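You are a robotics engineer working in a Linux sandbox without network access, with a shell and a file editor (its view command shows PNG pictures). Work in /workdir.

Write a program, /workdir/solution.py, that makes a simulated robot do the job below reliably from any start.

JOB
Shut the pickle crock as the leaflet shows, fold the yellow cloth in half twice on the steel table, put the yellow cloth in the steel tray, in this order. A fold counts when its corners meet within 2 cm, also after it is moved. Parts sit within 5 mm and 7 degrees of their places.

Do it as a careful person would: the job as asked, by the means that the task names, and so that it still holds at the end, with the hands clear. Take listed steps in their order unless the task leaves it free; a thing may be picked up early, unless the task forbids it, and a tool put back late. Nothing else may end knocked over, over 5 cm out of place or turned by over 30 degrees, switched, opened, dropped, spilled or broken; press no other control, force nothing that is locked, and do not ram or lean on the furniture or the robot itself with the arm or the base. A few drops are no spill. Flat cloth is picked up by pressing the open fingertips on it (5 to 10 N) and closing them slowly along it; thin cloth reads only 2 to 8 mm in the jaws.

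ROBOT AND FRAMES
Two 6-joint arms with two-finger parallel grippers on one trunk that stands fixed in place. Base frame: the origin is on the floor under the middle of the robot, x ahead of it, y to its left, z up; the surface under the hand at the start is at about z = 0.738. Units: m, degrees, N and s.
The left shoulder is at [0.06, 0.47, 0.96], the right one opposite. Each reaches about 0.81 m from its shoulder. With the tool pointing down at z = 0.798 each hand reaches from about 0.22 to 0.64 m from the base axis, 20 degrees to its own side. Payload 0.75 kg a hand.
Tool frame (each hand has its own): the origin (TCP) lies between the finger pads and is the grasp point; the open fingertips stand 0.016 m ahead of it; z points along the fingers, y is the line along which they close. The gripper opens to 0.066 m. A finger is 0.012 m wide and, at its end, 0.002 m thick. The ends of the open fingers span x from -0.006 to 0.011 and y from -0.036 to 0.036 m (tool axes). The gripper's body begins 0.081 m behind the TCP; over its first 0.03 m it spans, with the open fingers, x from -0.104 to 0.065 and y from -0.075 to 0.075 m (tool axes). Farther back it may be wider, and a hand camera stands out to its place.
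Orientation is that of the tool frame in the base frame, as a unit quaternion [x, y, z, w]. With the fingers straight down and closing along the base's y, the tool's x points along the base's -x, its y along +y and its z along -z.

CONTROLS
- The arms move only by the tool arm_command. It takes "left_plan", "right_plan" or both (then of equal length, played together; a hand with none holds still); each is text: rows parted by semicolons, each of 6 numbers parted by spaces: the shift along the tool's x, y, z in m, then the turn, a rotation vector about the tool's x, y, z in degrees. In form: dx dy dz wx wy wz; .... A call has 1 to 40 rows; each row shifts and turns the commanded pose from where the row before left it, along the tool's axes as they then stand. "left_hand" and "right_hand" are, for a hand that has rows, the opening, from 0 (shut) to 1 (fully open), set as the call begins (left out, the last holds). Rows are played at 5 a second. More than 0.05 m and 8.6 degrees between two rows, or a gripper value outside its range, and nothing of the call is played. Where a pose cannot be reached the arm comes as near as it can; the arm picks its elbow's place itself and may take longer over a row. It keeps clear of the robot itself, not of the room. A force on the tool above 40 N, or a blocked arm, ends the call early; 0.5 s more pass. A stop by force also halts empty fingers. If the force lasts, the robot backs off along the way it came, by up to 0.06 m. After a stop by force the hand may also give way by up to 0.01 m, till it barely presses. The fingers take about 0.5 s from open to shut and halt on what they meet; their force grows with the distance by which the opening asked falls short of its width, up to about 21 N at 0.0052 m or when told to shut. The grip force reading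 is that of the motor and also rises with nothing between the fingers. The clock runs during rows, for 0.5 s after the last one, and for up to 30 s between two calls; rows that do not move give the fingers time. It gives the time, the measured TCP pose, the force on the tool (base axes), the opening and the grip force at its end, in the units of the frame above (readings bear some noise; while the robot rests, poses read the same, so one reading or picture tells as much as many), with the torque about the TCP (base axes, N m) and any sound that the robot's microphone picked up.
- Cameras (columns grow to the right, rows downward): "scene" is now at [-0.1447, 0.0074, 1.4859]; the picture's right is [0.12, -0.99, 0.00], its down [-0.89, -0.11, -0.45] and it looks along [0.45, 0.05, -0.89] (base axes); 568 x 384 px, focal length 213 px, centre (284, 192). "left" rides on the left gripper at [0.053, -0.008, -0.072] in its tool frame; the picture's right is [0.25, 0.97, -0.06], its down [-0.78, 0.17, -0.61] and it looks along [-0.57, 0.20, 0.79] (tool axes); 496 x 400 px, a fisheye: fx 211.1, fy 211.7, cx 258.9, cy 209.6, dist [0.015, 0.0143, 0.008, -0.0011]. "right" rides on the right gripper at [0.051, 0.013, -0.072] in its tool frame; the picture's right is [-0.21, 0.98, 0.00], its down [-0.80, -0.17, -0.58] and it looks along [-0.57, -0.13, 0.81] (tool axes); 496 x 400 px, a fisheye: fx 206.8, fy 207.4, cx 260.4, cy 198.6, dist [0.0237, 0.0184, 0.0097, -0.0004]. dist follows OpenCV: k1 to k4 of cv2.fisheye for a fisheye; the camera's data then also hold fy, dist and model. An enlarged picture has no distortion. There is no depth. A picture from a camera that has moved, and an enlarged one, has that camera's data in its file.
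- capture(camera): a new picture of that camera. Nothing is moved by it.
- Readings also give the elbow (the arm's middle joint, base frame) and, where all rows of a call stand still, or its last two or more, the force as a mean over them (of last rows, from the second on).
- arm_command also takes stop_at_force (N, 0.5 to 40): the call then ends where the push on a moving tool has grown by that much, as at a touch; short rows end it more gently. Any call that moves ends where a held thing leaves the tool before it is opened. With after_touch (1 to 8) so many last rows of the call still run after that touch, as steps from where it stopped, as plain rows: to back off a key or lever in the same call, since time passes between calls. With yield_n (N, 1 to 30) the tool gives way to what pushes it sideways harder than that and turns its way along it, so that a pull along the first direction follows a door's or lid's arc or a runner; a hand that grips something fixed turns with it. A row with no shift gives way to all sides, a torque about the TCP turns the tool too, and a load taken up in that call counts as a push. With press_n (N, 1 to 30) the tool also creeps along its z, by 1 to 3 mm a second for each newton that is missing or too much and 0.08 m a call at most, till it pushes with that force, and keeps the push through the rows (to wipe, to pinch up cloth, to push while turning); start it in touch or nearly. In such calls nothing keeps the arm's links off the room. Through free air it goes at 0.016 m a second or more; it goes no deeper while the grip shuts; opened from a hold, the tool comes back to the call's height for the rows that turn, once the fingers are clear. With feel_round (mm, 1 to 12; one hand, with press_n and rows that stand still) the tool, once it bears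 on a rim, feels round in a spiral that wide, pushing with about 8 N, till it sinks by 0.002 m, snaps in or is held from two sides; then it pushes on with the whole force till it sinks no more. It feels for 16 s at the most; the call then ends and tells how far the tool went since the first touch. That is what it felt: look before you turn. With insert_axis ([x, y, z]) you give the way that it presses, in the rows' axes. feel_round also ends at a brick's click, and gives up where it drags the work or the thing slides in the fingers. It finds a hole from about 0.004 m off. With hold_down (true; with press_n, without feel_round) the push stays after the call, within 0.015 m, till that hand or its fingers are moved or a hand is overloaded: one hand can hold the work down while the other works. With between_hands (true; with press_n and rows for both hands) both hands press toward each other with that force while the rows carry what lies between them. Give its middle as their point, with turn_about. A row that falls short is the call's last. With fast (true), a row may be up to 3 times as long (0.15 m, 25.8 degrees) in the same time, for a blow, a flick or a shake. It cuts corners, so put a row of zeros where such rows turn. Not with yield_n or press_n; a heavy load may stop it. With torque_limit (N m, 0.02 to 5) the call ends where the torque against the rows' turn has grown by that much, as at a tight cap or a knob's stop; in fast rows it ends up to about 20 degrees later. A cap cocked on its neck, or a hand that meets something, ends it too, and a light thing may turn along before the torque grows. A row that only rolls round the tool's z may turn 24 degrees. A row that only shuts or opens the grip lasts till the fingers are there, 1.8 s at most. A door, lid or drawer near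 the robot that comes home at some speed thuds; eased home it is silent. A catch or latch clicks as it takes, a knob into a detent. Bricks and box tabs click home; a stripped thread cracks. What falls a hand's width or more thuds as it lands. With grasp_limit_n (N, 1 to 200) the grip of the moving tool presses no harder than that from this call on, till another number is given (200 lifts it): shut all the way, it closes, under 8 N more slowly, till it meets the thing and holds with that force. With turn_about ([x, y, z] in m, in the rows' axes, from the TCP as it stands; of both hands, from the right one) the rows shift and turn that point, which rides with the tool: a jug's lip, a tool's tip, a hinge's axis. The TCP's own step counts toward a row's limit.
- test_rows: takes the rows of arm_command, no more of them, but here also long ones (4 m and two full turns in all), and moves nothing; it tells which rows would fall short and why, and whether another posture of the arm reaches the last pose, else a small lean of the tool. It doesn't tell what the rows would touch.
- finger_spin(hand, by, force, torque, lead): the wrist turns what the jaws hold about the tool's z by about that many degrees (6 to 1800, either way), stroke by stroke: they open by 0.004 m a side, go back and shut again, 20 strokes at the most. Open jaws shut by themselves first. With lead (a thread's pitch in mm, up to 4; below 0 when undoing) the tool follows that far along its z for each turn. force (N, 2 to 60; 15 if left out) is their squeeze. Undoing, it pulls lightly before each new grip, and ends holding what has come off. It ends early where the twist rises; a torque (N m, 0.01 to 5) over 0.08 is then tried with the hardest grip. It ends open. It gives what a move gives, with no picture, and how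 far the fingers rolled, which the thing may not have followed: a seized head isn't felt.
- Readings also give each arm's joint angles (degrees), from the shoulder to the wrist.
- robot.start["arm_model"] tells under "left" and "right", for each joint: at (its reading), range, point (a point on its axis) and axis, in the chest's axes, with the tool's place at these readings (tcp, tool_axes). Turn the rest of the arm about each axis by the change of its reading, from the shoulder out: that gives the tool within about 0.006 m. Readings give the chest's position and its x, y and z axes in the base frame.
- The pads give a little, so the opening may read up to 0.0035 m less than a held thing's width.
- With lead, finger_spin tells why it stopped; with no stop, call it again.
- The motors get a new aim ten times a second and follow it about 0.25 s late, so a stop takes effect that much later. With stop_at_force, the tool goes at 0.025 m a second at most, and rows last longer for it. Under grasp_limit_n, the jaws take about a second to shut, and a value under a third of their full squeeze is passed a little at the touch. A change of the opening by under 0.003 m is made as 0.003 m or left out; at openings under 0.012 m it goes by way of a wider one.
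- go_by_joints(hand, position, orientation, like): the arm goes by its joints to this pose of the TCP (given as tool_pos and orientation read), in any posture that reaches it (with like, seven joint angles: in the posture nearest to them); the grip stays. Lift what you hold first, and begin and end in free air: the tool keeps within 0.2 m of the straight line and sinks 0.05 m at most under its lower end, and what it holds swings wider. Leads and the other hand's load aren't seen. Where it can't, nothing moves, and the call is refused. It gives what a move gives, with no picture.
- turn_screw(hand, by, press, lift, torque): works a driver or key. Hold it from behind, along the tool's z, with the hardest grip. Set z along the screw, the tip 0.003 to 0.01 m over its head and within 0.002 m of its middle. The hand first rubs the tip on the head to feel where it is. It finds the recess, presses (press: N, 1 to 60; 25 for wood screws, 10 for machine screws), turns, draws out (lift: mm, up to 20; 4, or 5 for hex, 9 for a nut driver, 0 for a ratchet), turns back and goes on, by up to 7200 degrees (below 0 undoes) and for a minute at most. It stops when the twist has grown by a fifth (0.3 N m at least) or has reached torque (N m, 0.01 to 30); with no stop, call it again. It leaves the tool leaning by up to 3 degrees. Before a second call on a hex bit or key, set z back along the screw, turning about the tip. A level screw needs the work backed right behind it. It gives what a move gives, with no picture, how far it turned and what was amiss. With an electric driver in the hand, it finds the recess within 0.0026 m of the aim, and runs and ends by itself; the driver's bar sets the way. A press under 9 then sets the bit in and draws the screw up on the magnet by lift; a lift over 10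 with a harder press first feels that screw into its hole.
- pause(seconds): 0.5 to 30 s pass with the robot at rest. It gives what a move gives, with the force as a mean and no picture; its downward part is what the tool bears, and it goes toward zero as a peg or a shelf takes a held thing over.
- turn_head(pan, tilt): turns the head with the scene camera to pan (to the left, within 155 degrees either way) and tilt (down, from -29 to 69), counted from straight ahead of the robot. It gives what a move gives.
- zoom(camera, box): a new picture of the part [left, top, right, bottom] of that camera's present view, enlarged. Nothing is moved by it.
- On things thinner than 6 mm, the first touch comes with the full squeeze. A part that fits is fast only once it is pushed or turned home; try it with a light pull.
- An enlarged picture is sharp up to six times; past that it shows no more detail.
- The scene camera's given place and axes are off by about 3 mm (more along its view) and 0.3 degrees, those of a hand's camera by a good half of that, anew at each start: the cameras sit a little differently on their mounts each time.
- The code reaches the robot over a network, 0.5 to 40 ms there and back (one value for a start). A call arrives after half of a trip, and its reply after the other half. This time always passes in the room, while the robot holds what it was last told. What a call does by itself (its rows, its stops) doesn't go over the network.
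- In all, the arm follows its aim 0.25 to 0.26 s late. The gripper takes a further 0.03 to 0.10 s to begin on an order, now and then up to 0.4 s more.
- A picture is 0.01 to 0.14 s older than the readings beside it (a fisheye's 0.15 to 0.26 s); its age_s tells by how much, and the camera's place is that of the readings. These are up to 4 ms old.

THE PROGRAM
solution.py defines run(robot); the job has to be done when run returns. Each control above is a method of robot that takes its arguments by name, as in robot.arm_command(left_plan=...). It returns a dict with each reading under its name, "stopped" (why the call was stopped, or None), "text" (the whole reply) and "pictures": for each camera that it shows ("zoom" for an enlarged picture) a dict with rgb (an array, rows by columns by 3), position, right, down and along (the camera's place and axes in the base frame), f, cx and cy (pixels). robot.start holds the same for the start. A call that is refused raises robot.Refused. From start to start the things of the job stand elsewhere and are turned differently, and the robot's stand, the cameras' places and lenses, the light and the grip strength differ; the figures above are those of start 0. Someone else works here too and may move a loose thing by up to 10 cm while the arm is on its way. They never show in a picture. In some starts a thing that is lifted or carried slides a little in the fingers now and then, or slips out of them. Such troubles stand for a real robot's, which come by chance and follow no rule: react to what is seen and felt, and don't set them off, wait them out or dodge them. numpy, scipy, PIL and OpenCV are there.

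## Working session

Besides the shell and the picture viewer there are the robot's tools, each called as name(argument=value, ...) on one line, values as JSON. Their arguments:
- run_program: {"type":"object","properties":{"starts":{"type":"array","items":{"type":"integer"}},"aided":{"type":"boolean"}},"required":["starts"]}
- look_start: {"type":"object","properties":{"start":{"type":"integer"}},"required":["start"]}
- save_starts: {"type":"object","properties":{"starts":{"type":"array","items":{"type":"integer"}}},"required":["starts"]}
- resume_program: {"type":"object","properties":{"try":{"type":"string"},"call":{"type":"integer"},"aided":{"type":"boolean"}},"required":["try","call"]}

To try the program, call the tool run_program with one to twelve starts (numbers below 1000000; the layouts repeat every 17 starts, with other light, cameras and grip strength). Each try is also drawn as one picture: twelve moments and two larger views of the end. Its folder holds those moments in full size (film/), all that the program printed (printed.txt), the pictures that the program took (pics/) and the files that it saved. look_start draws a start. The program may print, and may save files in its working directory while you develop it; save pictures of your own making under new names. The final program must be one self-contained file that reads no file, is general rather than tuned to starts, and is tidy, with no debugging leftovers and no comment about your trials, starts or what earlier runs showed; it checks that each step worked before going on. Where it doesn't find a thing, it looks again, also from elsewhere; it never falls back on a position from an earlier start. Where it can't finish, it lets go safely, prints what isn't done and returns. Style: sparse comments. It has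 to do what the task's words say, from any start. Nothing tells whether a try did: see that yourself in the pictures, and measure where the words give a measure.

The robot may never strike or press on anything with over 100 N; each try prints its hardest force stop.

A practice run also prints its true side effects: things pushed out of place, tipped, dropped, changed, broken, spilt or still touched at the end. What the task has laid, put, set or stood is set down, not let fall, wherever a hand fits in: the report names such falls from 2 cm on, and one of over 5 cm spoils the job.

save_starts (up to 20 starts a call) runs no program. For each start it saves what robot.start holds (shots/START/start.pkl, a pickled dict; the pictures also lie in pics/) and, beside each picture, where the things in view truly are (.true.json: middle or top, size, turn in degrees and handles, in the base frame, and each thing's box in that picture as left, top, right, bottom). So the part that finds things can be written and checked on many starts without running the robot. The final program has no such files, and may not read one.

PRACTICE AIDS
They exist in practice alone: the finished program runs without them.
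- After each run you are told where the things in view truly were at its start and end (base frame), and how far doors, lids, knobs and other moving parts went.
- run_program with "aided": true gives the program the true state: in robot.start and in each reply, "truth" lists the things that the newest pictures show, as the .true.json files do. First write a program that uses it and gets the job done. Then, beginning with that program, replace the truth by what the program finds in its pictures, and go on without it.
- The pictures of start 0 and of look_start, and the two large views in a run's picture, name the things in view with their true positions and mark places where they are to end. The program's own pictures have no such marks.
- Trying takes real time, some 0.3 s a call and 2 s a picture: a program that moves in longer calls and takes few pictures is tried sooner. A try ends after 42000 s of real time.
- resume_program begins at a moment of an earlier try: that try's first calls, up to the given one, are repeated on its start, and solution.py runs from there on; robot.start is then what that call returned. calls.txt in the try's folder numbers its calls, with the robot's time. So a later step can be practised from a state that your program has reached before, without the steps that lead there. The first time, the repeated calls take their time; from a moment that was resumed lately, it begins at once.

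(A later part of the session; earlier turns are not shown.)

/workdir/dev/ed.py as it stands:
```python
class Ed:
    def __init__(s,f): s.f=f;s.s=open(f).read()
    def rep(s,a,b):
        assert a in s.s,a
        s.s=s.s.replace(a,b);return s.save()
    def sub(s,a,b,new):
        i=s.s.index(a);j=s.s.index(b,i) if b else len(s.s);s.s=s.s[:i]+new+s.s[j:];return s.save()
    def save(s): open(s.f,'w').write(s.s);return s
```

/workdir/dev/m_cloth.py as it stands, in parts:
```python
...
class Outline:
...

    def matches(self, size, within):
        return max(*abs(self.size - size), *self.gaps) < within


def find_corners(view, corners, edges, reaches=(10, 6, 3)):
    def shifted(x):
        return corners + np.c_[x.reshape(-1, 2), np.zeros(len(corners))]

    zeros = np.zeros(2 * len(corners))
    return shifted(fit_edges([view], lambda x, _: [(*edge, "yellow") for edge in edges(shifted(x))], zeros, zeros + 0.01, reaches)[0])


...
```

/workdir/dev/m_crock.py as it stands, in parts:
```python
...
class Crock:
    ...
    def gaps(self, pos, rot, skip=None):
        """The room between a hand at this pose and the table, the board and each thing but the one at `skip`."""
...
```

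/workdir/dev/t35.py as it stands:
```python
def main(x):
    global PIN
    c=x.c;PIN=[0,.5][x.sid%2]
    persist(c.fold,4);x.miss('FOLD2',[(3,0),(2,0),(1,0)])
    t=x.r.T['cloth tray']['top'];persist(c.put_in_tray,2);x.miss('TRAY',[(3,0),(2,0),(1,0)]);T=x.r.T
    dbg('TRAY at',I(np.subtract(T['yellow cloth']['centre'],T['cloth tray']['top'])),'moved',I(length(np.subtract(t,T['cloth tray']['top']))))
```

run_program(starts=[1,2,12,0,3,5,6,7,9,10,11,16], aided=true)

```text
start 1: the program ran to its end; ended at 22 s after 26 calls; force stops 0; side effects: none; picture: runs/052_start1/film.png
truly, at the start (base frame, m): wooden disc middle [0.422, 0.33, 0.776], turned -90.0 degrees; stone ring middle [0.445, 0.195, 0.764], turned -114.0 degrees; stone ring middle [0.554, 0.188, 0.764], turned -104.0 degrees; crock lid middle [0.342, 0.228, 0.776], turned -90.0 degrees; yellow cloth middle [0.468, -0.052, 0.749], its own corners [[0.306, 0.135, 0.748], [0.509, -0.113, 0.749], [0.602, -0.261, 0.748], [0.603, 0.138, 0.749]], 84% lying open; steel table top [0.6, -0.061, 0.747], turned -90.0 degrees; cloth tray top [0.442, -0.417, 0.751], turned -91.0 degrees; crock work board middle [0.446, 0.274, 0.751], turned -90.0 degrees; pickle crock middle [0.549, 0.316, 0.805], turned -90.0 degrees; steel tray middle [0.442, -0.417, 0.758], turned -91.0 degrees
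truly, at the end (base frame, m): wooden disc middle [0.422, 0.33, 0.776], turned -90.0 degrees; stone ring middle [0.445, 0.195, 0.764], turned -114.0 degrees; stone ring middle [0.554, 0.188, 0.764], turned -104.0 degrees; crock lid middle [0.342, 0.228, 0.776], turned -90.0 degrees; yellow cloth middle [0.468, -0.052, 0.749], its own corners [[0.306, 0.135, 0.748], [0.509, -0.113, 0.749], [0.602, -0.261, 0.748], [0.603, 0.138, 0.749]], 84% lying open; steel table top [0.6, -0.061, 0.747], turned -90.0 degrees; cloth tray top [0.442, -0.417, 0.751], turned -91.0 degrees; steel tray middle [0.442, -0.417, 0.758], turned -91.0 degrees; pickle crock middle [0.549, 0.316, 0.805], turned -90.0 degrees; crock work board middle [0.446, 0.274, 0.751], turned -90.0 degrees

start 2: the program ran to its end; ended at 22 s after 26 calls; force stops 0; side effects: none; picture: runs/052_start2/film.png
truly, at the start (base frame, m): wooden disc middle [0.351, 0.365, 0.764], turned -114.0 degrees; stone ring middle [0.422, 0.167, 0.752], turned -15.0 degrees; stone ring middle [0.685, 0.168, 0.744], turned 126.0 degrees; crock lid middle [0.323, 0.223, 0.764], turned -92.0 degrees; yellow cloth middle [0.417, -0.063, 0.739], its own corners [[0.287, 0.134, 0.737], [0.271, -0.264, 0.74], [0.393, -0.135, 0.738], [0.582, 0.124, 0.737]], 87% lying open; steel table top [0.57, -0.075, 0.736], turned -92.0 degrees; cloth tray top [0.421, -0.4, 0.74], turned -85.0 degrees; pickle crock middle [0.533, 0.304, 0.793], turned -92.0 degrees; crock work board middle [0.429, 0.266, 0.74], turned -92.0 degrees
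truly, at the end (base frame, m): wooden disc middle [0.351, 0.365, 0.764], turned -114.0 degrees; stone ring middle [0.422, 0.167, 0.752], turned -15.0 degrees; stone ring middle [0.685, 0.168, 0.744], turned 126.0 degrees; crock lid middle [0.323, 0.223, 0.764], turned -92.0 degrees; yellow cloth middle [0.417, -0.063, 0.739], its own corners [[0.287, 0.134, 0.737], [0.271, -0.264, 0.74], [0.393, -0.135, 0.738], [0.582, 0.124, 0.737]], 87% lying open; steel table top [0.57, -0.075, 0.736], turned -92.0 degrees; cloth tray top [0.421, -0.4, 0.74], turned -85.0 degrees; steel tray middle [0.421, -0.4, 0.747], turned -85.0 degrees; pickle crock middle [0.533, 0.304, 0.793], turned -92.0 degrees; crock work board middle [0.429, 0.266, 0.74], turned -92.0 degrees

start 12: the program ran to its end; ended at 23 s after 26 calls; force stops 0; side effects: none; picture: runs/052_start12/film.png
truly, at the start (base frame, m): wooden disc middle [0.475, 0.447, 0.778], turned -96.0 degrees; stone ring middle [0.501, 0.3, 0.766], turned -44.0 degrees; stone ring middle [0.732, 0.301, 0.758], turned 173.0 degrees; crock lid middle [0.385, 0.355, 0.778], turned -96.0 degrees; yellow cloth middle [0.446, 0.055, 0.75], its own corners [[0.313, 0.261, 0.75], [0.285, -0.135, 0.754], [0.582, -0.153, 0.75], [0.607, 0.244, 0.751]], 100% lying open; steel table top [0.61, 0.04, 0.75], turned -96.0 degrees; cloth tray top [0.449, -0.284, 0.754], turned -106.0 degrees; crock work board middle [0.493, 0.39, 0.754], turned -96.0 degrees; steel tray middle [0.449, -0.284, 0.761], turned -106.0 degrees; pickle crock middle [0.6, 0.421, 0.807], turned -96.0 degrees
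truly, at the end (base frame, m): wooden disc middle [0.475, 0.447, 0.778], turned -96.0 degrees; stone ring middle [0.501, 0.3, 0.766], turned -44.0 degrees; stone ring middle [0.732, 0.301, 0.758], turned 173.0 degrees; crock lid middle [0.385, 0.355, 0.778], turned -96.0 degrees; yellow cloth middle [0.446, 0.055, 0.75], its own corners [[0.313, 0.261, 0.75], [0.285, -0.135, 0.754], [0.582, -0.153, 0.75], [0.607, 0.244, 0.751]], 100% lying open; steel table top [0.61, 0.04, 0.75], turned -96.0 degrees; cloth tray top [0.449, -0.284, 0.754], turned -106.0 degrees; crock work board middle [0.493, 0.39, 0.754], turned -96.0 degrees; pickle crock middle [0.6, 0.421, 0.807], turned -96.0 degrees; steel tray middle [0.449, -0.284, 0.761], turned -106.0 degrees

start 0: the program ran to its end; ended at 22 s after 26 calls; force stops 0; side effects: none; picture: runs/052_start0/film.png
truly, at the start (base frame, m): wooden disc middle [0.398, 0.345, 0.767], turned -89.0 degrees; stone ring middle [0.528, 0.217, 0.755], turned -78.0 degrees; stone ring middle [0.599, 0.233, 0.752], turned -84.0 degrees; crock lid middle [0.32, 0.242, 0.767], turned -89.0 degrees; yellow cloth middle [0.428, -0.04, 0.739], its own corners [[0.29, 0.163, 0.739], [0.27, -0.233, 0.743], [0.568, -0.244, 0.739], [0.584, 0.153, 0.739]], 100% lying open; steel table top [0.585, -0.041, 0.738], turned -89.0 degrees; cloth tray top [0.464, -0.397, 0.742], turned -103.0 degrees; crock work board middle [0.423, 0.291, 0.742], turned -89.0 degrees; pickle crock middle [0.525, 0.335, 0.796], turned -89.0 degrees
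truly, at the end (base frame, m): wooden disc middle [0.398, 0.345, 0.767], turned -89.0 degrees; stone ring middle [0.528, 0.217, 0.755], turned -78.0 degrees; stone ring middle [0.599, 0.233, 0.752], turned -84.0 degrees; crock lid middle [0.32, 0.242, 0.767], turned -89.0 degrees; yellow cloth middle [0.428, -0.04, 0.739], its own corners [[0.29, 0.163, 0.739], [0.27, -0.233, 0.743], [0.568, -0.244, 0.739], [0.584, 0.153, 0.739]], 100% lying open; steel table top [0.585, -0.041, 0.738], turned -89.0 degrees; cloth tray top [0.464, -0.397, 0.742], turned -103.0 degrees; steel tray middle [0.464, -0.397, 0.749], turned -103.0 degrees; pickle crock middle [0.525, 0.335, 0.796], turned -89.0 degrees; crock work board middle [0.423, 0.291, 0.742], turned -89.0 degrees

start 3: the program ran to its end; ended at 23 s after 26 calls; force stops 0; side effects: none; picture: runs/052_start3/film.png
truly, at the start (base frame, m): wooden disc middle [0.399, 0.475, 0.763], turned 176.0 degrees; stone ring middle [0.506, 0.306, 0.751], turned -91.0 degrees; stone ring middle [0.57, 0.29, 0.751], turned -165.0 degrees; crock lid middle [0.355, 0.323, 0.763], turned -85.0 degrees; yellow cloth middle [0.515, 0.042, 0.735], its own corners [[0.351, 0.224, 0.735], [0.387, -0.171, 0.739], [0.683, -0.141, 0.735], [0.644, 0.254, 0.736]], 100% lying open; steel table top [0.637, 0.058, 0.735], turned -85.0 degrees; cloth tray top [0.548, -0.275, 0.739], turned -81.0 degrees; crock work board middle [0.454, 0.379, 0.739], turned -85.0 degrees; pickle crock middle [0.553, 0.429, 0.792], turned -85.0 degrees; steel tray middle [0.548, -0.275, 0.746], turned -81.0 degrees
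truly, at the end (base frame, m): wooden disc middle [0.399, 0.475, 0.763], turned 176.0 degrees; stone ring middle [0.506, 0.306, 0.751], turned -91.0 degrees; stone ring middle [0.57, 0.29, 0.751], turned -165.0 degrees; crock lid middle [0.355, 0.323, 0.763], turned -85.0 degrees; yellow cloth middle [0.515, 0.042, 0.735], its own corners [[0.351, 0.224, 0.735], [0.387, -0.171, 0.739], [0.683, -0.141, 0.735], [0.644, 0.254, 0.736]], 100% lying open; steel table top [0.637, 0.058, 0.735], turned -85.0 degrees; cloth tray top [0.548, -0.275, 0.739], turned -81.0 degrees; pickle crock middle [0.553, 0.429, 0.792], turned -85.0 degrees; crock work board middle [0.454, 0.379, 0.739], turned -85.0 degrees

start 5: the program ran to its end; ended at 22 s after 26 calls; force stops 0; side effects: none; picture: runs/052_start5/film.png
truly, at the start (base frame, m): wooden disc middle [0.353, 0.369, 0.775], turned -75.0 degrees; stone ring middle [0.469, 0.216, 0.763], turned -86.0 degrees; stone ring middle [0.568, 0.213, 0.763], turned -21.0 degrees; crock lid middle [0.326, 0.231, 0.775], turned -86.0 degrees; yellow cloth middle [0.465, -0.062, 0.747], its own corners [[0.312, 0.13, 0.747], [0.324, -0.267, 0.751], [0.622, -0.254, 0.747], [0.606, 0.143, 0.748]], 100% lying open; steel table top [0.605, -0.038, 0.746], turned -86.0 degrees; cloth tray top [0.458, -0.4, 0.75], turned -92.0 degrees; crock work board middle [0.426, 0.285, 0.75], turned -86.0 degrees; pickle crock middle [0.526, 0.334, 0.804], turned -86.0 degrees; pickle crock leaflet middle [0.733, -0.114, 0.879], turned -83.0 degrees
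truly, at the end (base frame, m): wooden disc middle [0.353, 0.369, 0.775], turned -75.0 degrees; stone ring middle [0.469, 0.216, 0.763], turned -86.0 degrees; stone ring middle [0.568, 0.213, 0.763], turned -21.0 degrees; crock lid middle [0.326, 0.231, 0.775], turned -86.0 degrees; yellow cloth middle [0.465, -0.062, 0.747], its own corners [[0.312, 0.13, 0.747], [0.324, -0.267, 0.751], [0.622, -0.254, 0.747], [0.606, 0.143, 0.748]], 100% lying open; steel table top [0.605, -0.038, 0.746], turned -86.0 degrees; cloth tray top [0.458, -0.4, 0.75], turned -92.0 degrees; steel tray middle [0.458, -0.4, 0.757], turned -92.0 degrees; pickle crock middle [0.526, 0.334, 0.804], turned -86.0 degrees; crock work board middle [0.426, 0.285, 0.75], turned -86.0 degrees

start 6: the program ran to its end; ended at 22 s after 26 calls; force stops 0; side effects: none; picture: runs/052_start6/film.png
truly, at the start (base frame, m): wooden disc middle [0.354, 0.387, 0.771], turned -78.0 degrees; stone ring middle [0.524, 0.215, 0.76], turned -93.0 degrees; stone ring middle [0.597, 0.224, 0.76], turned -164.0 degrees; crock lid middle [0.369, 0.231, 0.772], turned -84.0 degrees; yellow cloth middle [0.543, -0.055, 0.744], its own corners [[0.38, 0.129, 0.744], [0.412, -0.267, 0.748], [0.709, -0.239, 0.744], [0.676, 0.15, 0.744]], 100% lying open; steel table top [0.655, -0.031, 0.743], turned -84.0 degrees; cloth tray top [0.577, -0.367, 0.747], turned -89.0 degrees; crock work board middle [0.468, 0.287, 0.747], turned -84.0 degrees; pickle crock middle [0.566, 0.339, 0.801], turned -84.0 degrees
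truly, at the end (base frame, m): wooden disc middle [0.354, 0.387, 0.771], turned -78.0 degrees; stone ring middle [0.524, 0.215, 0.76], turned -93.0 degrees; stone ring middle [0.597, 0.224, 0.76], turned -164.0 degrees; crock lid middle [0.369, 0.231, 0.772], turned -84.0 degrees; yellow cloth middle [0.543, -0.055, 0.744], its own corners [[0.38, 0.129, 0.744], [0.412, -0.267, 0.748], [0.709, -0.239, 0.744], [0.676, 0.15, 0.744]], 100% lying open; steel table top [0.655, -0.031, 0.743], turned -84.0 degrees; cloth tray top [0.577, -0.367, 0.747], turned -89.0 degrees; pickle crock middle [0.566, 0.339, 0.801], turned -84.0 degrees; crock work board middle [0.468, 0.287, 0.747], turned -84.0 degrees; steel tray middle [0.577, -0.367, 0.754], turned -89.0 degrees

start 7: the program ran to its end; ended at 23 s after 26 calls; force stops 0; side effects: none; picture: runs/052_start7/film.png
truly, at the start (base frame, m): wooden disc middle [0.34, 0.374, 0.763], turned -16.0 degrees; stone ring middle [0.484, 0.213, 0.751], turned -84.0 degrees; stone ring middle [0.572, 0.192, 0.751], turned -179.0 degrees; crock lid middle [0.357, 0.229, 0.763], turned -85.0 degrees; yellow cloth middle [0.496, -0.047, 0.736], its own corners [[0.332, 0.136, 0.736], [0.366, -0.259, 0.739], [0.663, -0.231, 0.736], [0.626, 0.165, 0.736]], 100% lying open; steel table top [0.641, -0.035, 0.735], turned -85.0 degrees; cloth tray top [0.502, -0.391, 0.739], turned -77.0 degrees; crock work board middle [0.456, 0.285, 0.739], turned -85.0 degrees; pickle crock middle [0.555, 0.336, 0.792], turned -85.0 degrees
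truly, at the end (base frame, m): wooden disc middle [0.34, 0.374, 0.763], turned -16.0 degrees; stone ring middle [0.484, 0.213, 0.751], turned -84.0 degrees; stone ring middle [0.572, 0.192, 0.751], turned -179.0 degrees; crock lid middle [0.357, 0.229, 0.763], turned -85.0 degrees; yellow cloth middle [0.496, -0.047, 0.736], its own corners [[0.332, 0.136, 0.736], [0.366, -0.259, 0.739], [0.663, -0.231, 0.736], [0.626, 0.165, 0.736]], 100% lying open; steel table top [0.641, -0.035, 0.735], turned -85.0 degrees; cloth tray top [0.502, -0.391, 0.739], turned -77.0 degrees; steel tray middle [0.502, -0.391, 0.746], turned -77.0 degrees; pickle crock middle [0.555, 0.336, 0.792], turned -85.0 degrees; crock work board middle [0.456, 0.285, 0.739], turned -85.0 degrees

start 9: the program ran to its end; ended at 23 s after 26 calls; force stops 0; side effects: none; picture: runs/052_start9/film.png
truly, at the start (base frame, m): wooden disc middle [0.426, 0.297, 0.767], turned -110.0 degrees; stone ring middle [0.441, 0.129, 0.755], turned -9.0 degrees; stone ring middle [0.627, 0.124, 0.751], turned 57.0 degrees; crock lid middle [0.338, 0.17, 0.767], turned -95.0 degrees; yellow cloth middle [0.425, -0.126, 0.739], its own corners [[0.296, 0.083, 0.739], [0.258, -0.312, 0.743], [0.555, -0.337, 0.739], [0.59, 0.059, 0.74]], 100% lying open; steel table top [0.569, -0.141, 0.738], turned -95.0 degrees; cloth tray top [0.423, -0.456, 0.742], turned -94.0 degrees; crock work board middle [0.446, 0.207, 0.742], turned -95.0 degrees; pickle crock middle [0.552, 0.239, 0.796], turned -95.0 degrees; steel tray middle [0.423, -0.456, 0.749], turned -94.0 degrees; pickle crock leaflet middle [0.761, -0.095, 0.871], turned -95.0 degrees
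truly, at the end (base frame, m): wooden disc middle [0.426, 0.297, 0.767], turned -110.0 degrees; stone ring middle [0.441, 0.129, 0.755], turned -9.0 degrees; stone ring middle [0.627, 0.124, 0.751], turned 57.0 degrees; crock lid middle [0.338, 0.17, 0.767], turned -95.0 degrees; yellow cloth middle [0.425, -0.126, 0.739], its own corners [[0.296, 0.083, 0.739], [0.258, -0.312, 0.743], [0.555, -0.337, 0.739], [0.59, 0.059, 0.74]], 100% lying open; steel table top [0.569, -0.141, 0.738], turned -95.0 degrees; cloth tray top [0.423, -0.456, 0.742], turned -94.0 degrees; steel tray middle [0.423, -0.456, 0.749], turned -94.0 degrees

start 10: the program ran to its end; ended at 24 s after 26 calls; force stops 0; side effects: none; picture: runs/052_start10/film.png
truly, at the start (base frame, m): wooden disc middle [0.352, 0.491, 0.768], turned -148.0 degrees; stone ring middle [0.457, 0.341, 0.756], turned -83.0 degrees; stone ring middle [0.591, 0.335, 0.755], turned -127.0 degrees; crock lid middle [0.313, 0.35, 0.768], turned -83.0 degrees; yellow cloth middle [0.447, 0.067, 0.74], its own corners [[0.281, 0.248, 0.74], [0.319, -0.146, 0.744], [0.615, -0.114, 0.74], [0.574, 0.281, 0.741]], 100% lying open; steel table top [0.603, 0.094, 0.74], turned -83.0 degrees; cloth tray top [0.457, -0.294, 0.743], turned -89.0 degrees; pickle crock middle [0.508, 0.462, 0.797], turned -83.0 degrees; crock work board middle [0.411, 0.408, 0.743], turned -83.0 degrees; steel tray middle [0.457, -0.294, 0.75], turned -89.0 degrees
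truly, at the end (base frame, m): wooden disc middle [0.352, 0.491, 0.768], turned -148.0 degrees; stone ring middle [0.457, 0.341, 0.756], turned -83.0 degrees; stone ring middle [0.591, 0.335, 0.755], turned -127.0 degrees; crock lid middle [0.313, 0.35, 0.768], turned -83.0 degrees; yellow cloth middle [0.447, 0.067, 0.74], its own corners [[0.281, 0.248, 0.74], [0.319, -0.146, 0.744], [0.615, -0.114, 0.74], [0.574, 0.281, 0.741]], 100% lying open; steel table top [0.603, 0.094, 0.74], turned -83.0 degrees; cloth tray top [0.457, -0.294, 0.743], turned -89.0 degrees; pickle crock middle [0.508, 0.462, 0.797], turned -83.0 degrees; crock work board middle [0.411, 0.408, 0.743], turned -83.0 degrees; steel tray middle [0.457, -0.294, 0.75], turned -89.0 degrees

start 11: the program ran to its end; ended at 23 s after 26 calls; force stops 0; side effects: none; picture: runs/052_start11/film.png
truly, at the start (base frame, m): wooden disc middle [0.419, 0.402, 0.776], turned -52.0 degrees; stone ring middle [0.464, 0.201, 0.764], turned -52.0 degrees; stone ring middle [0.698, 0.21, 0.756], turned 47.0 degrees; crock lid middle [0.37, 0.258, 0.776], turned -94.0 degrees; yellow cloth middle [0.448, -0.043, 0.749], its own corners [[0.315, 0.163, 0.749], [0.285, -0.232, 0.752], [0.582, -0.251, 0.749], [0.609, 0.146, 0.749]], 100% lying open; steel table top [0.607, -0.048, 0.748], turned -94.0 degrees; cloth tray top [0.466, -0.378, 0.752], turned -105.0 degrees; steel tray middle [0.466, -0.378, 0.759], turned -105.0 degrees; crock work board middle [0.477, 0.297, 0.752], turned -94.0 degrees
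truly, at the end (base frame, m): wooden disc middle [0.419, 0.402, 0.776], turned -52.0 degrees; stone ring middle [0.464, 0.201, 0.764], turned -52.0 degrees; stone ring middle [0.698, 0.21, 0.756], turned 47.0 degrees; crock lid middle [0.37, 0.258, 0.776], turned -94.0 degrees; yellow cloth middle [0.448, -0.043, 0.749], its own corners [[0.315, 0.163, 0.749], [0.285, -0.232, 0.752], [0.582, -0.251, 0.749], [0.609, 0.146, 0.749]], 100% lying open; steel table top [0.607, -0.048, 0.748], turned -94.0 degrees; cloth tray top [0.466, -0.378, 0.752], turned -105.0 degrees; steel tray middle [0.466, -0.378, 0.759], turned -105.0 degrees; crock work board middle [0.477, 0.297, 0.752], turned -94.0 degrees; pickle crock middle [0.583, 0.332, 0.805], turned -94.0 degrees

start 16: the program ran to its end; ended at 23 s after 26 calls; force stops 0; side effects: none; picture: runs/052_start16/film.png
truly, at the start (base frame, m): wooden disc middle [0.464, 0.429, 0.771], turned -78.0 degrees; stone ring middle [0.56, 0.26, 0.759], turned -91.0 degrees; stone ring middle [0.733, 0.344, 0.751], turned -164.0 degrees; crock lid middle [0.418, 0.288, 0.771], turned -91.0 degrees; yellow cloth middle [0.513, -0.01, 0.743], its own corners [[0.376, 0.194, 0.743], [0.355, -0.202, 0.747], [0.653, -0.215, 0.743], [0.67, 0.183, 0.744]], 100% lying open; steel table top [0.671, -0.006, 0.743], turned -91.0 degrees; cloth tray top [0.503, -0.324, 0.747], turned -89.0 degrees; crock work board middle [0.523, 0.333, 0.747], turned -91.0 degrees; pickle crock middle [0.627, 0.373, 0.8], turned -91.0 degrees; steel tray middle [0.503, -0.324, 0.754], turned -89.0 degrees
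truly, at the end (base frame, m): wooden disc middle [0.464, 0.429, 0.771], turned -78.0 degrees; stone ring middle [0.56, 0.26, 0.759], turned -91.0 degrees; stone ring middle [0.733, 0.344, 0.751], turned -164.0 degrees; crock lid middle [0.418, 0.288, 0.771], turned -91.0 degrees; yellow cloth middle [0.513, -0.01, 0.743], its own corners [[0.376, 0.194, 0.743], [0.355, -0.202, 0.747], [0.653, -0.215, 0.743], [0.67, 0.183, 0.744]], 100% lying open; steel table top [0.671, -0.006, 0.743], turned -91.0 degrees; cloth tray top [0.503, -0.324, 0.747], turned -89.0 degrees; steel tray middle [0.503, -0.324, 0.754], turned -89.0 degrees; crock work board middle [0.523, 0.333, 0.747], turned -91.0 degrees; pickle crock middle [0.627, 0.373, 0.8], turned -91.0 degrees
```

```bash
cd /workdir/dev; cat > d2 <<'E'
EX="${EX:-calib\|look\|press\|hang\|held thing\|state.* 0$}" ./dd "$@" | cut -c1-140 | tr -s ' ' | sed 's/\[ /[/g'
E
chmod +x d2; ./d2 52 1 2 12 0 3 5 6 7 9 10 11 16
```

```text
== 1
26 fold:1223 < persist:35 < main:1331 < run:1309 TypeError('Outline.matches() takes 3 positional arguments but 4 were given')
== 2
26 fold:1223 < persist:35 < main:1331 < run:1309 TypeError('Outline.matches() takes 3 positional arguments but 4 were given')
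== 12
26 fold:1223 < persist:35 < main:1331 < run:1309 TypeError('Outline.matches() takes 3 positional arguments but 4 were given')
== 0
26 fold:1223 < persist:35 < main:1331 < run:1309 TypeError('Outline.matches() takes 3 positional arguments but 4 were given')
== 3
26 fold:1223 < persist:35 < main:1331 < run:1309 TypeError('Outline.matches() takes 3 positional arguments but 4 were given')
== 5
26 fold:1223 < persist:35 < main:1331 < run:1309 TypeError('Outline.matches() takes 3 positional arguments but 4 were given')
== 6
26 fold:1223 < persist:35 < main:1331 < run:1309 TypeError('Outline.matches() takes 3 positional arguments but 4 were given')
== 7
26 fold:1223 < persist:35 < main:1331 < run:1309 TypeError('Outline.matches() takes 3 positional arguments but 4 were given')
== 9
26 fold:1223 < persist:35 < main:1331 < run:1309 TypeError('Outline.matches() takes 3 positional arguments but 4 were given')
== 10
26 fold:1223 < persist:35 < main:1331 < run:1309 TypeError('Outline.matches() takes 3 positional arguments but 4 were given')
== 11
26 fold:1223 < persist:35 < main:1331 < run:1309 TypeError('Outline.matches() takes 3 positional arguments but 4 were given')
== 16
26 fold:1223 < persist:35 < main:1331 < run:1309 TypeError('Outline.matches() takes 3 positional arguments but 4 were given')
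```

```bash
cd /workdir/dev; cat >> lint.py <<'E'
D={}
for c in t.body:
    for f in (c.body if isinstance(c,ast.ClassDef) else [c]):
        if isinstance(f,ast.FunctionDef): D.setdefault(c.name if f.name=='__init__' else f.name,[]).append((f.args,isinstance(c,ast.ClassDef)))
for n in ast.walk(t):
    if isinstance(n,ast.Call):
        nm=n.func.attr if isinstance(n.func,ast.Attribute) else getattr(n.func,'id','')
        if nm not in D or any(isinstance(a,ast.Starred) for a in n.args) or re.match(r'(np|ndi|cv2|self\.robot|robot)\.',ast.unparse(n.func)): continue
        def ok(a,m):
            names=[x.arg for x in a.args][m:];kw=[k.arg for k in n.keywords if k.arg]
            return (len(n.args)<=len(names) or a.vararg) and all(k in names[len(n.args):] or a.kwarg for k in kw) and all(x in kw for x in names[len(n.args):len(names)-len(a.defaults)])
        if not any(ok(*d) for d in D[nm]): print('ARGS',nm,n.lineno)
E
./mk t35.py; python - <<'E'
from ed import Ed
c=Ed('m_cloth.py')
c.sub('    def matches(','def find_corners','''    def matches(self, size, size_within, corners_within):
        return abs(self.size - size).max() < size_within and self.gaps.max() < corners_within


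''')
E
./mk t35.py
```

```text
NAME fold_second PIN 1168
NAME fold_second PIN 1169
ARGS matches 1221
ARGS matches 1223
ARGS matches 1229
ARGS matches 1231
NAME fold_second PIN 1168
NAME fold_second PIN 1169
```

run_program(starts=[1,2,12,0,3,5,6,7,9,10,11,16], aided=true)

```text
start 1: the program ran to its end; ended at 420 s after 277 calls; force stops 2, the hardest at 45 N; side effects: cloth tray is still touched; drying cloth is still touched; picture: runs/053_start1/film.png
truly, at the start (base frame, m): wooden disc middle [0.422, 0.33, 0.776], turned -90.0 degrees; stone ring middle [0.445, 0.195, 0.764], turned -114.0 degrees; stone ring middle [0.554, 0.188, 0.764], turned -104.0 degrees; crock lid middle [0.342, 0.228, 0.776], turned -90.0 degrees; yellow cloth middle [0.468, -0.052, 0.749], its own corners [[0.306, 0.135, 0.748], [0.509, -0.113, 0.749], [0.602, -0.261, 0.748], [0.603, 0.138, 0.749]], 84% lying open; steel table top [0.6, -0.061, 0.747], turned -90.0 degrees; cloth tray top [0.442, -0.417, 0.751], turned -91.0 degrees; crock work board middle [0.446, 0.274, 0.751], turned -90.0 degrees; pickle crock middle [0.549, 0.316, 0.805], turned -90.0 degrees; steel tray middle [0.442, -0.417, 0.758], turned -91.0 degrees
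truly, at the end (base frame, m): wooden disc middle [0.422, 0.33, 0.776], turned -90.0 degrees; stone ring middle [0.445, 0.195, 0.764], turned -114.0 degrees; stone ring middle [0.554, 0.188, 0.764], turned -104.0 degrees; crock lid middle [0.342, 0.228, 0.776], turned -90.0 degrees; yellow cloth middle [0.355, -0.405, 0.76], its own corners [[0.442, -0.343, 0.754], [0.446, -0.335, 0.754], [0.438, -0.345, 0.759], [0.443, -0.345, 0.752]], 24% lying open; steel table top [0.6, -0.061, 0.747], turned -90.0 degrees; cloth tray top [0.442, -0.417, 0.751], turned -91.0 degrees; steel tray middle [0.442, -0.417, 0.758], turned -91.0 degrees; pickle crock middle [0.549, 0.316, 0.805], turned -90.0 degrees; crock work board middle [0.446, 0.274, 0.751], turned -90.0 degrees
Trying again: the lower layer is not in the fingers
Trying again: stopped in row 5 (right hand): the force on the tool passed its limit at 45 N (the readings are from after the stop); the commanded pose is now the measured one

start 2: the program ran to its end; ended at 200 s after 125 calls; force stops 0; side effects: drying cloth is still touched; picture: runs/053_start2/film.png
truly, at the start (base frame, m): wooden disc middle [0.351, 0.365, 0.764], turned -114.0 degrees; stone ring middle [0.422, 0.167, 0.752], turned -15.0 degrees; stone ring middle [0.685, 0.168, 0.744], turned 126.0 degrees; crock lid middle [0.323, 0.223, 0.764], turned -92.0 degrees; yellow cloth middle [0.417, -0.063, 0.739], its own corners [[0.287, 0.134, 0.737], [0.271, -0.264, 0.74], [0.393, -0.135, 0.738], [0.582, 0.124, 0.737]], 87% lying open; steel table top [0.57, -0.075, 0.736], turned -92.0 degrees; cloth tray top [0.421, -0.4, 0.74], turned -85.0 degrees; pickle crock middle [0.533, 0.304, 0.793], turned -92.0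 degrees; crock work board middle [0.429, 0.266, 0.74], turned -92.0 degrees
truly, at the end (base frame, m): wooden disc middle [0.351, 0.365, 0.764], turned -114.0 degrees; stone ring middle [0.422, 0.167, 0.752], turned -15.0 degrees; stone ring middle [0.685, 0.168, 0.744], turned 126.0 degrees; crock lid middle [0.323, 0.223, 0.764], turned -92.0 degrees; yellow cloth middle [0.399, -0.109, 0.741], its own corners [[0.342, 0.089, 0.737], [0.322, -0.288, 0.751], [0.327, -0.299, 0.739], [0.368, 0.052, 0.737]], 49% lying open; steel table top [0.57, -0.075, 0.736], turned -92.0 degrees; cloth tray top [0.421, -0.4, 0.74], turned -85.0 degrees; steel tray middle [0.421, -0.4, 0.747], turned -85.0 degrees; crock work board middle [0.429, 0.266, 0.74], turned -92.0 degrees; pickle crock leaflet middle [0.706, -0.128, 0.869], turned -88.0 degrees; pickle crock middle [0.533, 0.304, 0.793], turned -92.0 degrees
truly, parts that move: light switch rocker turns from -7 (shut) to 7 (open) degrees: 7 at the start, 7 to 7 on the way, 7 at the end
Trying again: a pose is out of reach
Trying again: something is in the hand's way
Trying again: a pose is out of reach

start 12: the program ran to its end; ended at 399 s after 248 calls; force stops 0; side effects: drying cloth is still touched; picture: runs/053_start12/film.png
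truly, at the start (base frame, m): wooden disc middle [0.475, 0.447, 0.778], turned -96.0 degrees; stone ring middle [0.501, 0.3, 0.766], turned -44.0 degrees; stone ring middle [0.732, 0.301, 0.758], turned 173.0 degrees; crock lid middle [0.385, 0.355, 0.778], turned -96.0 degrees; yellow cloth middle [0.446, 0.055, 0.75], its own corners [[0.313, 0.261, 0.75], [0.285, -0.135, 0.754], [0.582, -0.153, 0.75], [0.607, 0.244, 0.751]], 100% lying open; steel table top [0.61, 0.04, 0.75], turned -96.0 degrees; cloth tray top [0.449, -0.284, 0.754], turned -106.0 degrees; crock work board middle [0.493, 0.39, 0.754], turned -96.0 degrees; steel tray middle [0.449, -0.284, 0.761], turned -106.0 degrees; pickle crock middle [0.6, 0.421, 0.807], turned -96.0 degrees
truly, at the end (base frame, m): wooden disc middle [0.475, 0.447, 0.778], turned -96.0 degrees; stone ring middle [0.501, 0.3, 0.766], turned -44.0 degrees; stone ring middle [0.732, 0.301, 0.758], turned 173.0 degrees; crock lid middle [0.385, 0.355, 0.778], turned -96.0 degrees; yellow cloth middle [0.467, 0.049, 0.756], its own corners [[0.655, 0.128, 0.75], [0.311, 0.103, 0.789], [0.319, 0.119, 0.779], [0.675, 0.075, 0.751]], 50% lying open; steel table top [0.61, 0.04, 0.75], turned -96.0 degrees; cloth tray top [0.449, -0.284, 0.754], turned -106.0 degrees; steel tray middle [0.449, -0.284, 0.761], turned -106.0 degrees; crock work board middle [0.493, 0.39, 0.754], turned -96.0 degrees; pickle crock middle [0.6, 0.421, 0.807], turned -96.0 degrees
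Trying again: the fingers have missed the cloth
Trying again: the fingers have missed the cloth
Trying again: the fingers have missed the cloth

start 0: the program ran to its end; ended at 270 s after 189 calls; force stops 0; side effects: none; picture: runs/053_start0/film.png
truly, at the start (base frame, m): wooden disc middle [0.398, 0.345, 0.767], turned -89.0 degrees; stone ring middle [0.528, 0.217, 0.755], turned -78.0 degrees; stone ring middle [0.599, 0.233, 0.752], turned -84.0 degrees; crock lid middle [0.32, 0.242, 0.767], turned -89.0 degrees; yellow cloth middle [0.428, -0.04, 0.739], its own corners [[0.29, 0.163, 0.739], [0.27, -0.233, 0.743], [0.568, -0.244, 0.739], [0.584, 0.153, 0.739]], 100% lying open; steel table top [0.585, -0.041, 0.738], turned -89.0 degrees; cloth tray top [0.464, -0.397, 0.742], turned -103.0 degrees; crock work board middle [0.423, 0.291, 0.742], turned -89.0 degrees; pickle crock middle [0.525, 0.335, 0.796], turned -89.0 degrees
truly, at the end (base frame, m): wooden disc middle [0.398, 0.345, 0.767], turned -89.0 degrees; stone ring middle [0.528, 0.217, 0.755], turned -78.0 degrees; stone ring middle [0.599, 0.233, 0.752], turned -84.0 degrees; crock lid middle [0.32, 0.242, 0.767], turned -89.0 degrees; yellow cloth middle [0.454, -0.379, 0.749], its own corners [[0.551, -0.324, 0.744], [0.567, -0.324, 0.753], [0.559, -0.334, 0.754], [0.552, -0.327, 0.743]], 25% lying open; steel table top [0.585, -0.041, 0.738], turned -89.0 degrees; cloth tray top [0.464, -0.397, 0.742], turned -103.0 degrees; steel tray middle [0.464, -0.397, 0.749], turned -103.0 degrees; pickle crock middle [0.525, 0.335, 0.796], turned -89.0 degrees; crock work board middle [0.423, 0.291, 0.742], turned -89.0 degrees

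start 3: the program ran to its end; ended at 267 s after 189 calls; force stops 0; side effects: none; picture: runs/053_start3/film.png
truly, at the start (base frame, m): wooden disc middle [0.399, 0.475, 0.763], turned 176.0 degrees; stone ring middle [0.506, 0.306, 0.751], turned -91.0 degrees; stone ring middle [0.57, 0.29, 0.751], turned -165.0 degrees; crock lid middle [0.355, 0.323, 0.763], turned -85.0 degrees; yellow cloth middle [0.515, 0.042, 0.735], its own corners [[0.351, 0.224, 0.735], [0.387, -0.171, 0.739], [0.683, -0.141, 0.735], [0.644, 0.254, 0.736]], 100% lying open; steel table top [0.637, 0.058, 0.735], turned -85.0 degrees; cloth tray top [0.548, -0.275, 0.739], turned -81.0 degrees; crock work board middle [0.454, 0.379, 0.739], turned -85.0 degrees; pickle crock middle [0.553, 0.429, 0.792], turned -85.0 degrees; steel tray middle [0.548, -0.275, 0.746], turned -81.0 degrees
truly, at the end (base frame, m): wooden disc middle [0.399, 0.475, 0.763], turned 176.0 degrees; stone ring middle [0.506, 0.306, 0.751], turned -91.0 degrees; stone ring middle [0.57, 0.29, 0.751], turned -165.0 degrees; crock lid middle [0.355, 0.323, 0.763], turned -85.0 degrees; yellow cloth middle [0.549, -0.263, 0.744], its own corners [[0.633, -0.177, 0.741], [0.637, -0.199, 0.743], [0.626, -0.202, 0.751], [0.632, -0.171, 0.739]], 25% lying open; steel table top [0.637, 0.058, 0.735], turned -85.0 degrees; cloth tray top [0.548, -0.275, 0.739], turned -81.0 degrees; pickle crock middle [0.553, 0.429, 0.792], turned -85.0 degrees; crock work board middle [0.454, 0.379, 0.739], turned -85.0 degrees

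start 5: the program ran to its end; ended at 260 s after 180 calls; force stops 0; side effects: none; picture: runs/053_start5/film.png
truly, at the start (base frame, m): wooden disc middle [0.353, 0.369, 0.775], turned -75.0 degrees; stone ring middle [0.469, 0.216, 0.763], turned -86.0 degrees; stone ring middle [0.568, 0.213, 0.763], turned -21.0 degrees; crock lid middle [0.326, 0.231, 0.775], turned -86.0 degrees; yellow cloth middle [0.465, -0.062, 0.747], its own corners [[0.312, 0.13, 0.747], [0.324, -0.267, 0.751], [0.622, -0.254, 0.747], [0.606, 0.143, 0.748]], 100% lying open; steel table top [0.605, -0.038, 0.746], turned -86.0 degrees; cloth tray top [0.458, -0.4, 0.75], turned -92.0 degrees; crock work board middle [0.426, 0.285, 0.75], turned -86.0 degrees; pickle crock middle [0.526, 0.334, 0.804], turned -86.0 degrees; pickle crock leaflet middle [0.733, -0.114, 0.879], turned -83.0 degrees
truly, at the end (base frame, m): wooden disc middle [0.353, 0.369, 0.775], turned -75.0 degrees; stone ring middle [0.469, 0.216, 0.763], turned -86.0 degrees; stone ring middle [0.568, 0.213, 0.763], turned -21.0 degrees; crock lid middle [0.326, 0.231, 0.775], turned -86.0 degrees; yellow cloth middle [0.462, -0.395, 0.756], its own corners [[0.562, -0.334, 0.753], [0.555, -0.328, 0.754], [0.551, -0.325, 0.757], [0.562, -0.335, 0.751]], 25% lying open; steel table top [0.605, -0.038, 0.746], turned -86.0 degrees; cloth tray top [0.458, -0.4, 0.75], turned -92.0 degrees; steel tray middle [0.458, -0.4, 0.757], turned -92.0 degrees; pickle crock middle [0.526, 0.334, 0.804], turned -86.0 degrees; crock work board middle [0.426, 0.285, 0.75], turned -86.0 degrees

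start 6: the program ran to its end; ended at 275 s after 183 calls; force stops 0; side effects: none; picture: runs/053_start6/film.png
truly, at the start (base frame, m): wooden disc middle [0.354, 0.387, 0.771], turned -78.0 degrees; stone ring middle [0.524, 0.215, 0.76], turned -93.0 degrees; stone ring middle [0.597, 0.224, 0.76], turned -164.0 degrees; crock lid middle [0.369, 0.231, 0.772], turned -84.0 degrees; yellow cloth middle [0.543, -0.055, 0.744], its own corners [[0.38, 0.129, 0.744], [0.412, -0.267, 0.748], [0.709, -0.239, 0.744], [0.676, 0.15, 0.744]], 100% lying open; steel table top [0.655, -0.031, 0.743], turned -84.0 degrees; cloth tray top [0.577, -0.367, 0.747], turned -89.0 degrees; crock work board middle [0.468, 0.287, 0.747], turned -84.0 degrees; pickle crock middle [0.566, 0.339, 0.801], turned -84.0 degrees
truly, at the end (base frame, m): wooden disc middle [0.354, 0.387, 0.771], turned -78.0 degrees; stone ring middle [0.524, 0.215, 0.76], turned -93.0 degrees; stone ring middle [0.597, 0.224, 0.76], turned -164.0 degrees; crock lid middle [0.369, 0.231, 0.772], turned -84.0 degrees; yellow cloth middle [0.543, -0.349, 0.754], its own corners [[0.604, -0.266, 0.77], [0.595, -0.259, 0.775], [0.59, -0.265, 0.772], [0.606, -0.265, 0.769]], 22% lying open; steel table top [0.655, -0.031, 0.743], turned -84.0 degrees; cloth tray top [0.577, -0.367, 0.747], turned -89.0 degrees; pickle crock middle [0.566, 0.339, 0.801], turned -84.0 degrees; steel tray middle [0.577, -0.367, 0.754], turned -89.0 degrees; crock work board middle [0.468, 0.287, 0.747], turned -84.0 degrees

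start 7: the program ran to its end; ended at 367 s after 242 calls; force stops 0; side effects: none; picture: runs/053_start7/film.png
truly, at the start (base frame, m): wooden disc middle [0.34, 0.374, 0.763], turned -16.0 degrees; stone ring middle [0.484, 0.213, 0.751], turned -84.0 degrees; stone ring middle [0.572, 0.192, 0.751], turned -179.0 degrees; crock lid middle [0.357, 0.229, 0.763], turned -85.0 degrees; yellow cloth middle [0.496, -0.047, 0.736], its own corners [[0.332, 0.136, 0.736], [0.366, -0.259, 0.739], [0.663, -0.231, 0.736], [0.626, 0.165, 0.736]], 100% lying open; steel table top [0.641, -0.035, 0.735], turned -85.0 degrees; cloth tray top [0.502, -0.391, 0.739], turned -77.0 degrees; crock work board middle [0.456, 0.285, 0.739], turned -85.0 degrees; pickle crock middle [0.555, 0.336, 0.792], turned -85.0 degrees
truly, at the end (base frame, m): wooden disc middle [0.34, 0.374, 0.763], turned -16.0 degrees; stone ring middle [0.484, 0.213, 0.751], turned -84.0 degrees; stone ring middle [0.572, 0.192, 0.751], turned -179.0 degrees; crock lid middle [0.357, 0.229, 0.763], turned -85.0 degrees; yellow cloth middle [0.479, -0.354, 0.745], its own corners [[0.55, -0.277, 0.756], [0.553, -0.27, 0.765], [0.551, -0.286, 0.751], [0.549, -0.275, 0.755]], 22% lying open; steel table top [0.641, -0.035, 0.735], turned -85.0 degrees; cloth tray top [0.502, -0.391, 0.739], turned -77.0 degrees; steel tray middle [0.502, -0.391, 0.746], turned -77.0 degrees; pickle crock middle [0.555, 0.336, 0.792], turned -85.0 degrees; crock work board middle [0.456, 0.285, 0.739], turned -85.0 degrees
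Trying again: the lower layer is not in the fingers

start 9: the program ran to its end; ended at 272 s after 182 calls; force stops 0; side effects: none; picture: runs/053_start9/film.png
truly, at the start (base frame, m): wooden disc middle [0.426, 0.297, 0.767], turned -110.0 degrees; stone ring middle [0.441, 0.129, 0.755], turned -9.0 degrees; stone ring middle [0.627, 0.124, 0.751], turned 57.0 degrees; crock lid middle [0.338, 0.17, 0.767], turned -95.0 degrees; yellow cloth middle [0.425, -0.126, 0.739], its own corners [[0.296, 0.083, 0.739], [0.258, -0.312, 0.743], [0.555, -0.337, 0.739], [0.59, 0.059, 0.74]], 100% lying open; steel table top [0.569, -0.141, 0.738], turned -95.0 degrees; cloth tray top [0.423, -0.456, 0.742], turned -94.0 degrees; crock work board middle [0.446, 0.207, 0.742], turned -95.0 degrees; pickle crock middle [0.552, 0.239, 0.796], turned -95.0 degrees; steel tray middle [0.423, -0.456, 0.749], turned -94.0 degrees; pickle crock leaflet middle [0.761, -0.095, 0.871], turned -95.0 degrees
truly, at the end (base frame, m): wooden disc middle [0.426, 0.297, 0.767], turned -110.0 degrees; stone ring middle [0.441, 0.129, 0.755], turned -9.0 degrees; stone ring middle [0.627, 0.124, 0.751], turned 57.0 degrees; crock lid middle [0.338, 0.17, 0.767], turned -95.0 degrees; yellow cloth middle [0.411, -0.441, 0.748], its own corners [[0.506, -0.385, 0.745], [0.512, -0.382, 0.75], [0.506, -0.38, 0.754], [0.508, -0.384, 0.743]], 25% lying open; steel table top [0.569, -0.141, 0.738], turned -95.0 degrees; cloth tray top [0.423, -0.456, 0.742], turned -94.0 degrees; steel tray middle [0.423, -0.456, 0.749], turned -94.0 degrees

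start 10: the program ran to its end; ended at 256 s after 175 calls; force stops 0; side effects: none; picture: runs/053_start10/film.png
truly, at the start (base frame, m): wooden disc middle [0.352, 0.491, 0.768], turned -148.0 degrees; stone ring middle [0.457, 0.341, 0.756], turned -83.0 degrees; stone ring middle [0.591, 0.335, 0.755], turned -127.0 degrees; crock lid middle [0.313, 0.35, 0.768], turned -83.0 degrees; yellow cloth middle [0.447, 0.067, 0.74], its own corners [[0.281, 0.248, 0.74], [0.319, -0.146, 0.744], [0.615, -0.114, 0.74], [0.574, 0.281, 0.741]], 100% lying open; steel table top [0.603, 0.094, 0.74], turned -83.0 degrees; cloth tray top [0.457, -0.294, 0.743], turned -89.0 degrees; pickle crock middle [0.508, 0.462, 0.797], turned -83.0 degrees; crock work board middle [0.411, 0.408, 0.743], turned -83.0 degrees; steel tray middle [0.457, -0.294, 0.75], turned -89.0 degrees
truly, at the end (base frame, m): wooden disc middle [0.352, 0.491, 0.768], turned -148.0 degrees; stone ring middle [0.457, 0.341, 0.756], turned -83.0 degrees; stone ring middle [0.591, 0.335, 0.755], turned -127.0 degrees; crock lid middle [0.313, 0.35, 0.768], turned -83.0 degrees; yellow cloth middle [0.408, -0.284, 0.752], its own corners [[0.47, -0.198, 0.746], [0.496, -0.194, 0.751], [0.476, -0.197, 0.759], [0.472, -0.199, 0.744]], 25% lying open; steel table top [0.603, 0.094, 0.74], turned -83.0 degrees; cloth tray top [0.457, -0.294, 0.743], turned -89.0 degrees; pickle crock middle [0.508, 0.462, 0.797], turned -83.0 degrees; crock work board middle [0.411, 0.408, 0.743], turned -83.0 degrees; steel tray middle [0.457, -0.294, 0.75], turned -89.0 degrees

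start 11: the program ran to its end; ended at 278 s after 184 calls; force stops 0; side effects: none; picture: runs/053_start11/film.png
truly, at the start (base frame, m): wooden disc middle [0.419, 0.402, 0.776], turned -52.0 degrees; stone ring middle [0.464, 0.201, 0.764], turned -52.0 degrees; stone ring middle [0.698, 0.21, 0.756], turned 47.0 degrees; crock lid middle [0.37, 0.258, 0.776], turned -94.0 degrees; yellow cloth middle [0.448, -0.043, 0.749], its own corners [[0.315, 0.163, 0.749], [0.285, -0.232, 0.752], [0.582, -0.251, 0.749], [0.609, 0.146, 0.749]], 100% lying open; steel table top [0.607, -0.048, 0.748], turned -94.0 degrees; cloth tray top [0.466, -0.378, 0.752], turned -105.0 degrees; steel tray middle [0.466, -0.378, 0.759], turned -105.0 degrees; crock work board middle [0.477, 0.297, 0.752], turned -94.0 degrees
truly, at the end (base frame, m): wooden disc middle [0.419, 0.402, 0.776], turned -52.0 degrees; stone ring middle [0.464, 0.201, 0.764], turned -52.0 degrees; stone ring middle [0.698, 0.21, 0.756], turned 47.0 degrees; crock lid middle [0.37, 0.258, 0.776], turned -94.0 degrees; yellow cloth middle [0.459, -0.36, 0.758], its own corners [[0.558, -0.312, 0.754], [0.57, -0.31, 0.76], [0.565, -0.317, 0.762], [0.56, -0.308, 0.753]], 25% lying open; steel table top [0.607, -0.048, 0.748], turned -94.0 degrees; cloth tray top [0.466, -0.378, 0.752], turned -105.0 degrees; steel tray middle [0.466, -0.378, 0.759], turned -105.0 degrees; crock work board middle [0.477, 0.297, 0.752], turned -94.0 degrees; pickle crock middle [0.583, 0.332, 0.805], turned -94.0 degrees

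start 16: the program ran to its end; ended at 362 s after 237 calls; force stops 0; side effects: none; picture: runs/053_start16/film.png
truly, at the start (base frame, m): wooden disc middle [0.464, 0.429, 0.771], turned -78.0 degrees; stone ring middle [0.56, 0.26, 0.759], turned -91.0 degrees; stone ring middle [0.733, 0.344, 0.751], turned -164.0 degrees; crock lid middle [0.418, 0.288, 0.771], turned -91.0 degrees; yellow cloth middle [0.513, -0.01, 0.743], its own corners [[0.376, 0.194, 0.743], [0.355, -0.202, 0.747], [0.653, -0.215, 0.743], [0.67, 0.183, 0.744]], 100% lying open; steel table top [0.671, -0.006, 0.743], turned -91.0 degrees; cloth tray top [0.503, -0.324, 0.747], turned -89.0 degrees; crock work board middle [0.523, 0.333, 0.747], turned -91.0 degrees; pickle crock middle [0.627, 0.373, 0.8], turned -91.0 degrees; steel tray middle [0.503, -0.324, 0.754], turned -89.0 degrees
truly, at the end (base frame, m): wooden disc middle [0.464, 0.429, 0.771], turned -78.0 degrees; stone ring middle [0.56, 0.26, 0.759], turned -91.0 degrees; stone ring middle [0.733, 0.344, 0.751], turned -164.0 degrees; crock lid middle [0.418, 0.288, 0.771], turned -91.0 degrees; yellow cloth middle [0.484, -0.324, 0.754], its own corners [[0.559, -0.242, 0.749], [0.579, -0.244, 0.759], [0.571, -0.248, 0.756], [0.562, -0.245, 0.747]], 25% lying open; steel table top [0.671, -0.006, 0.743], turned -91.0 degrees; cloth tray top [0.503, -0.324, 0.747], turned -89.0 degrees; steel tray middle [0.503, -0.324, 0.754], turned -89.0 degrees; crock work board middle [0.523, 0.333, 0.747], turned -91.0 degrees; pickle crock middle [0.627, 0.373, 0.8], turned -91.0 degrees
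Trying again: the fingers have missed the cloth
Trying again: a pose is out of reach
```

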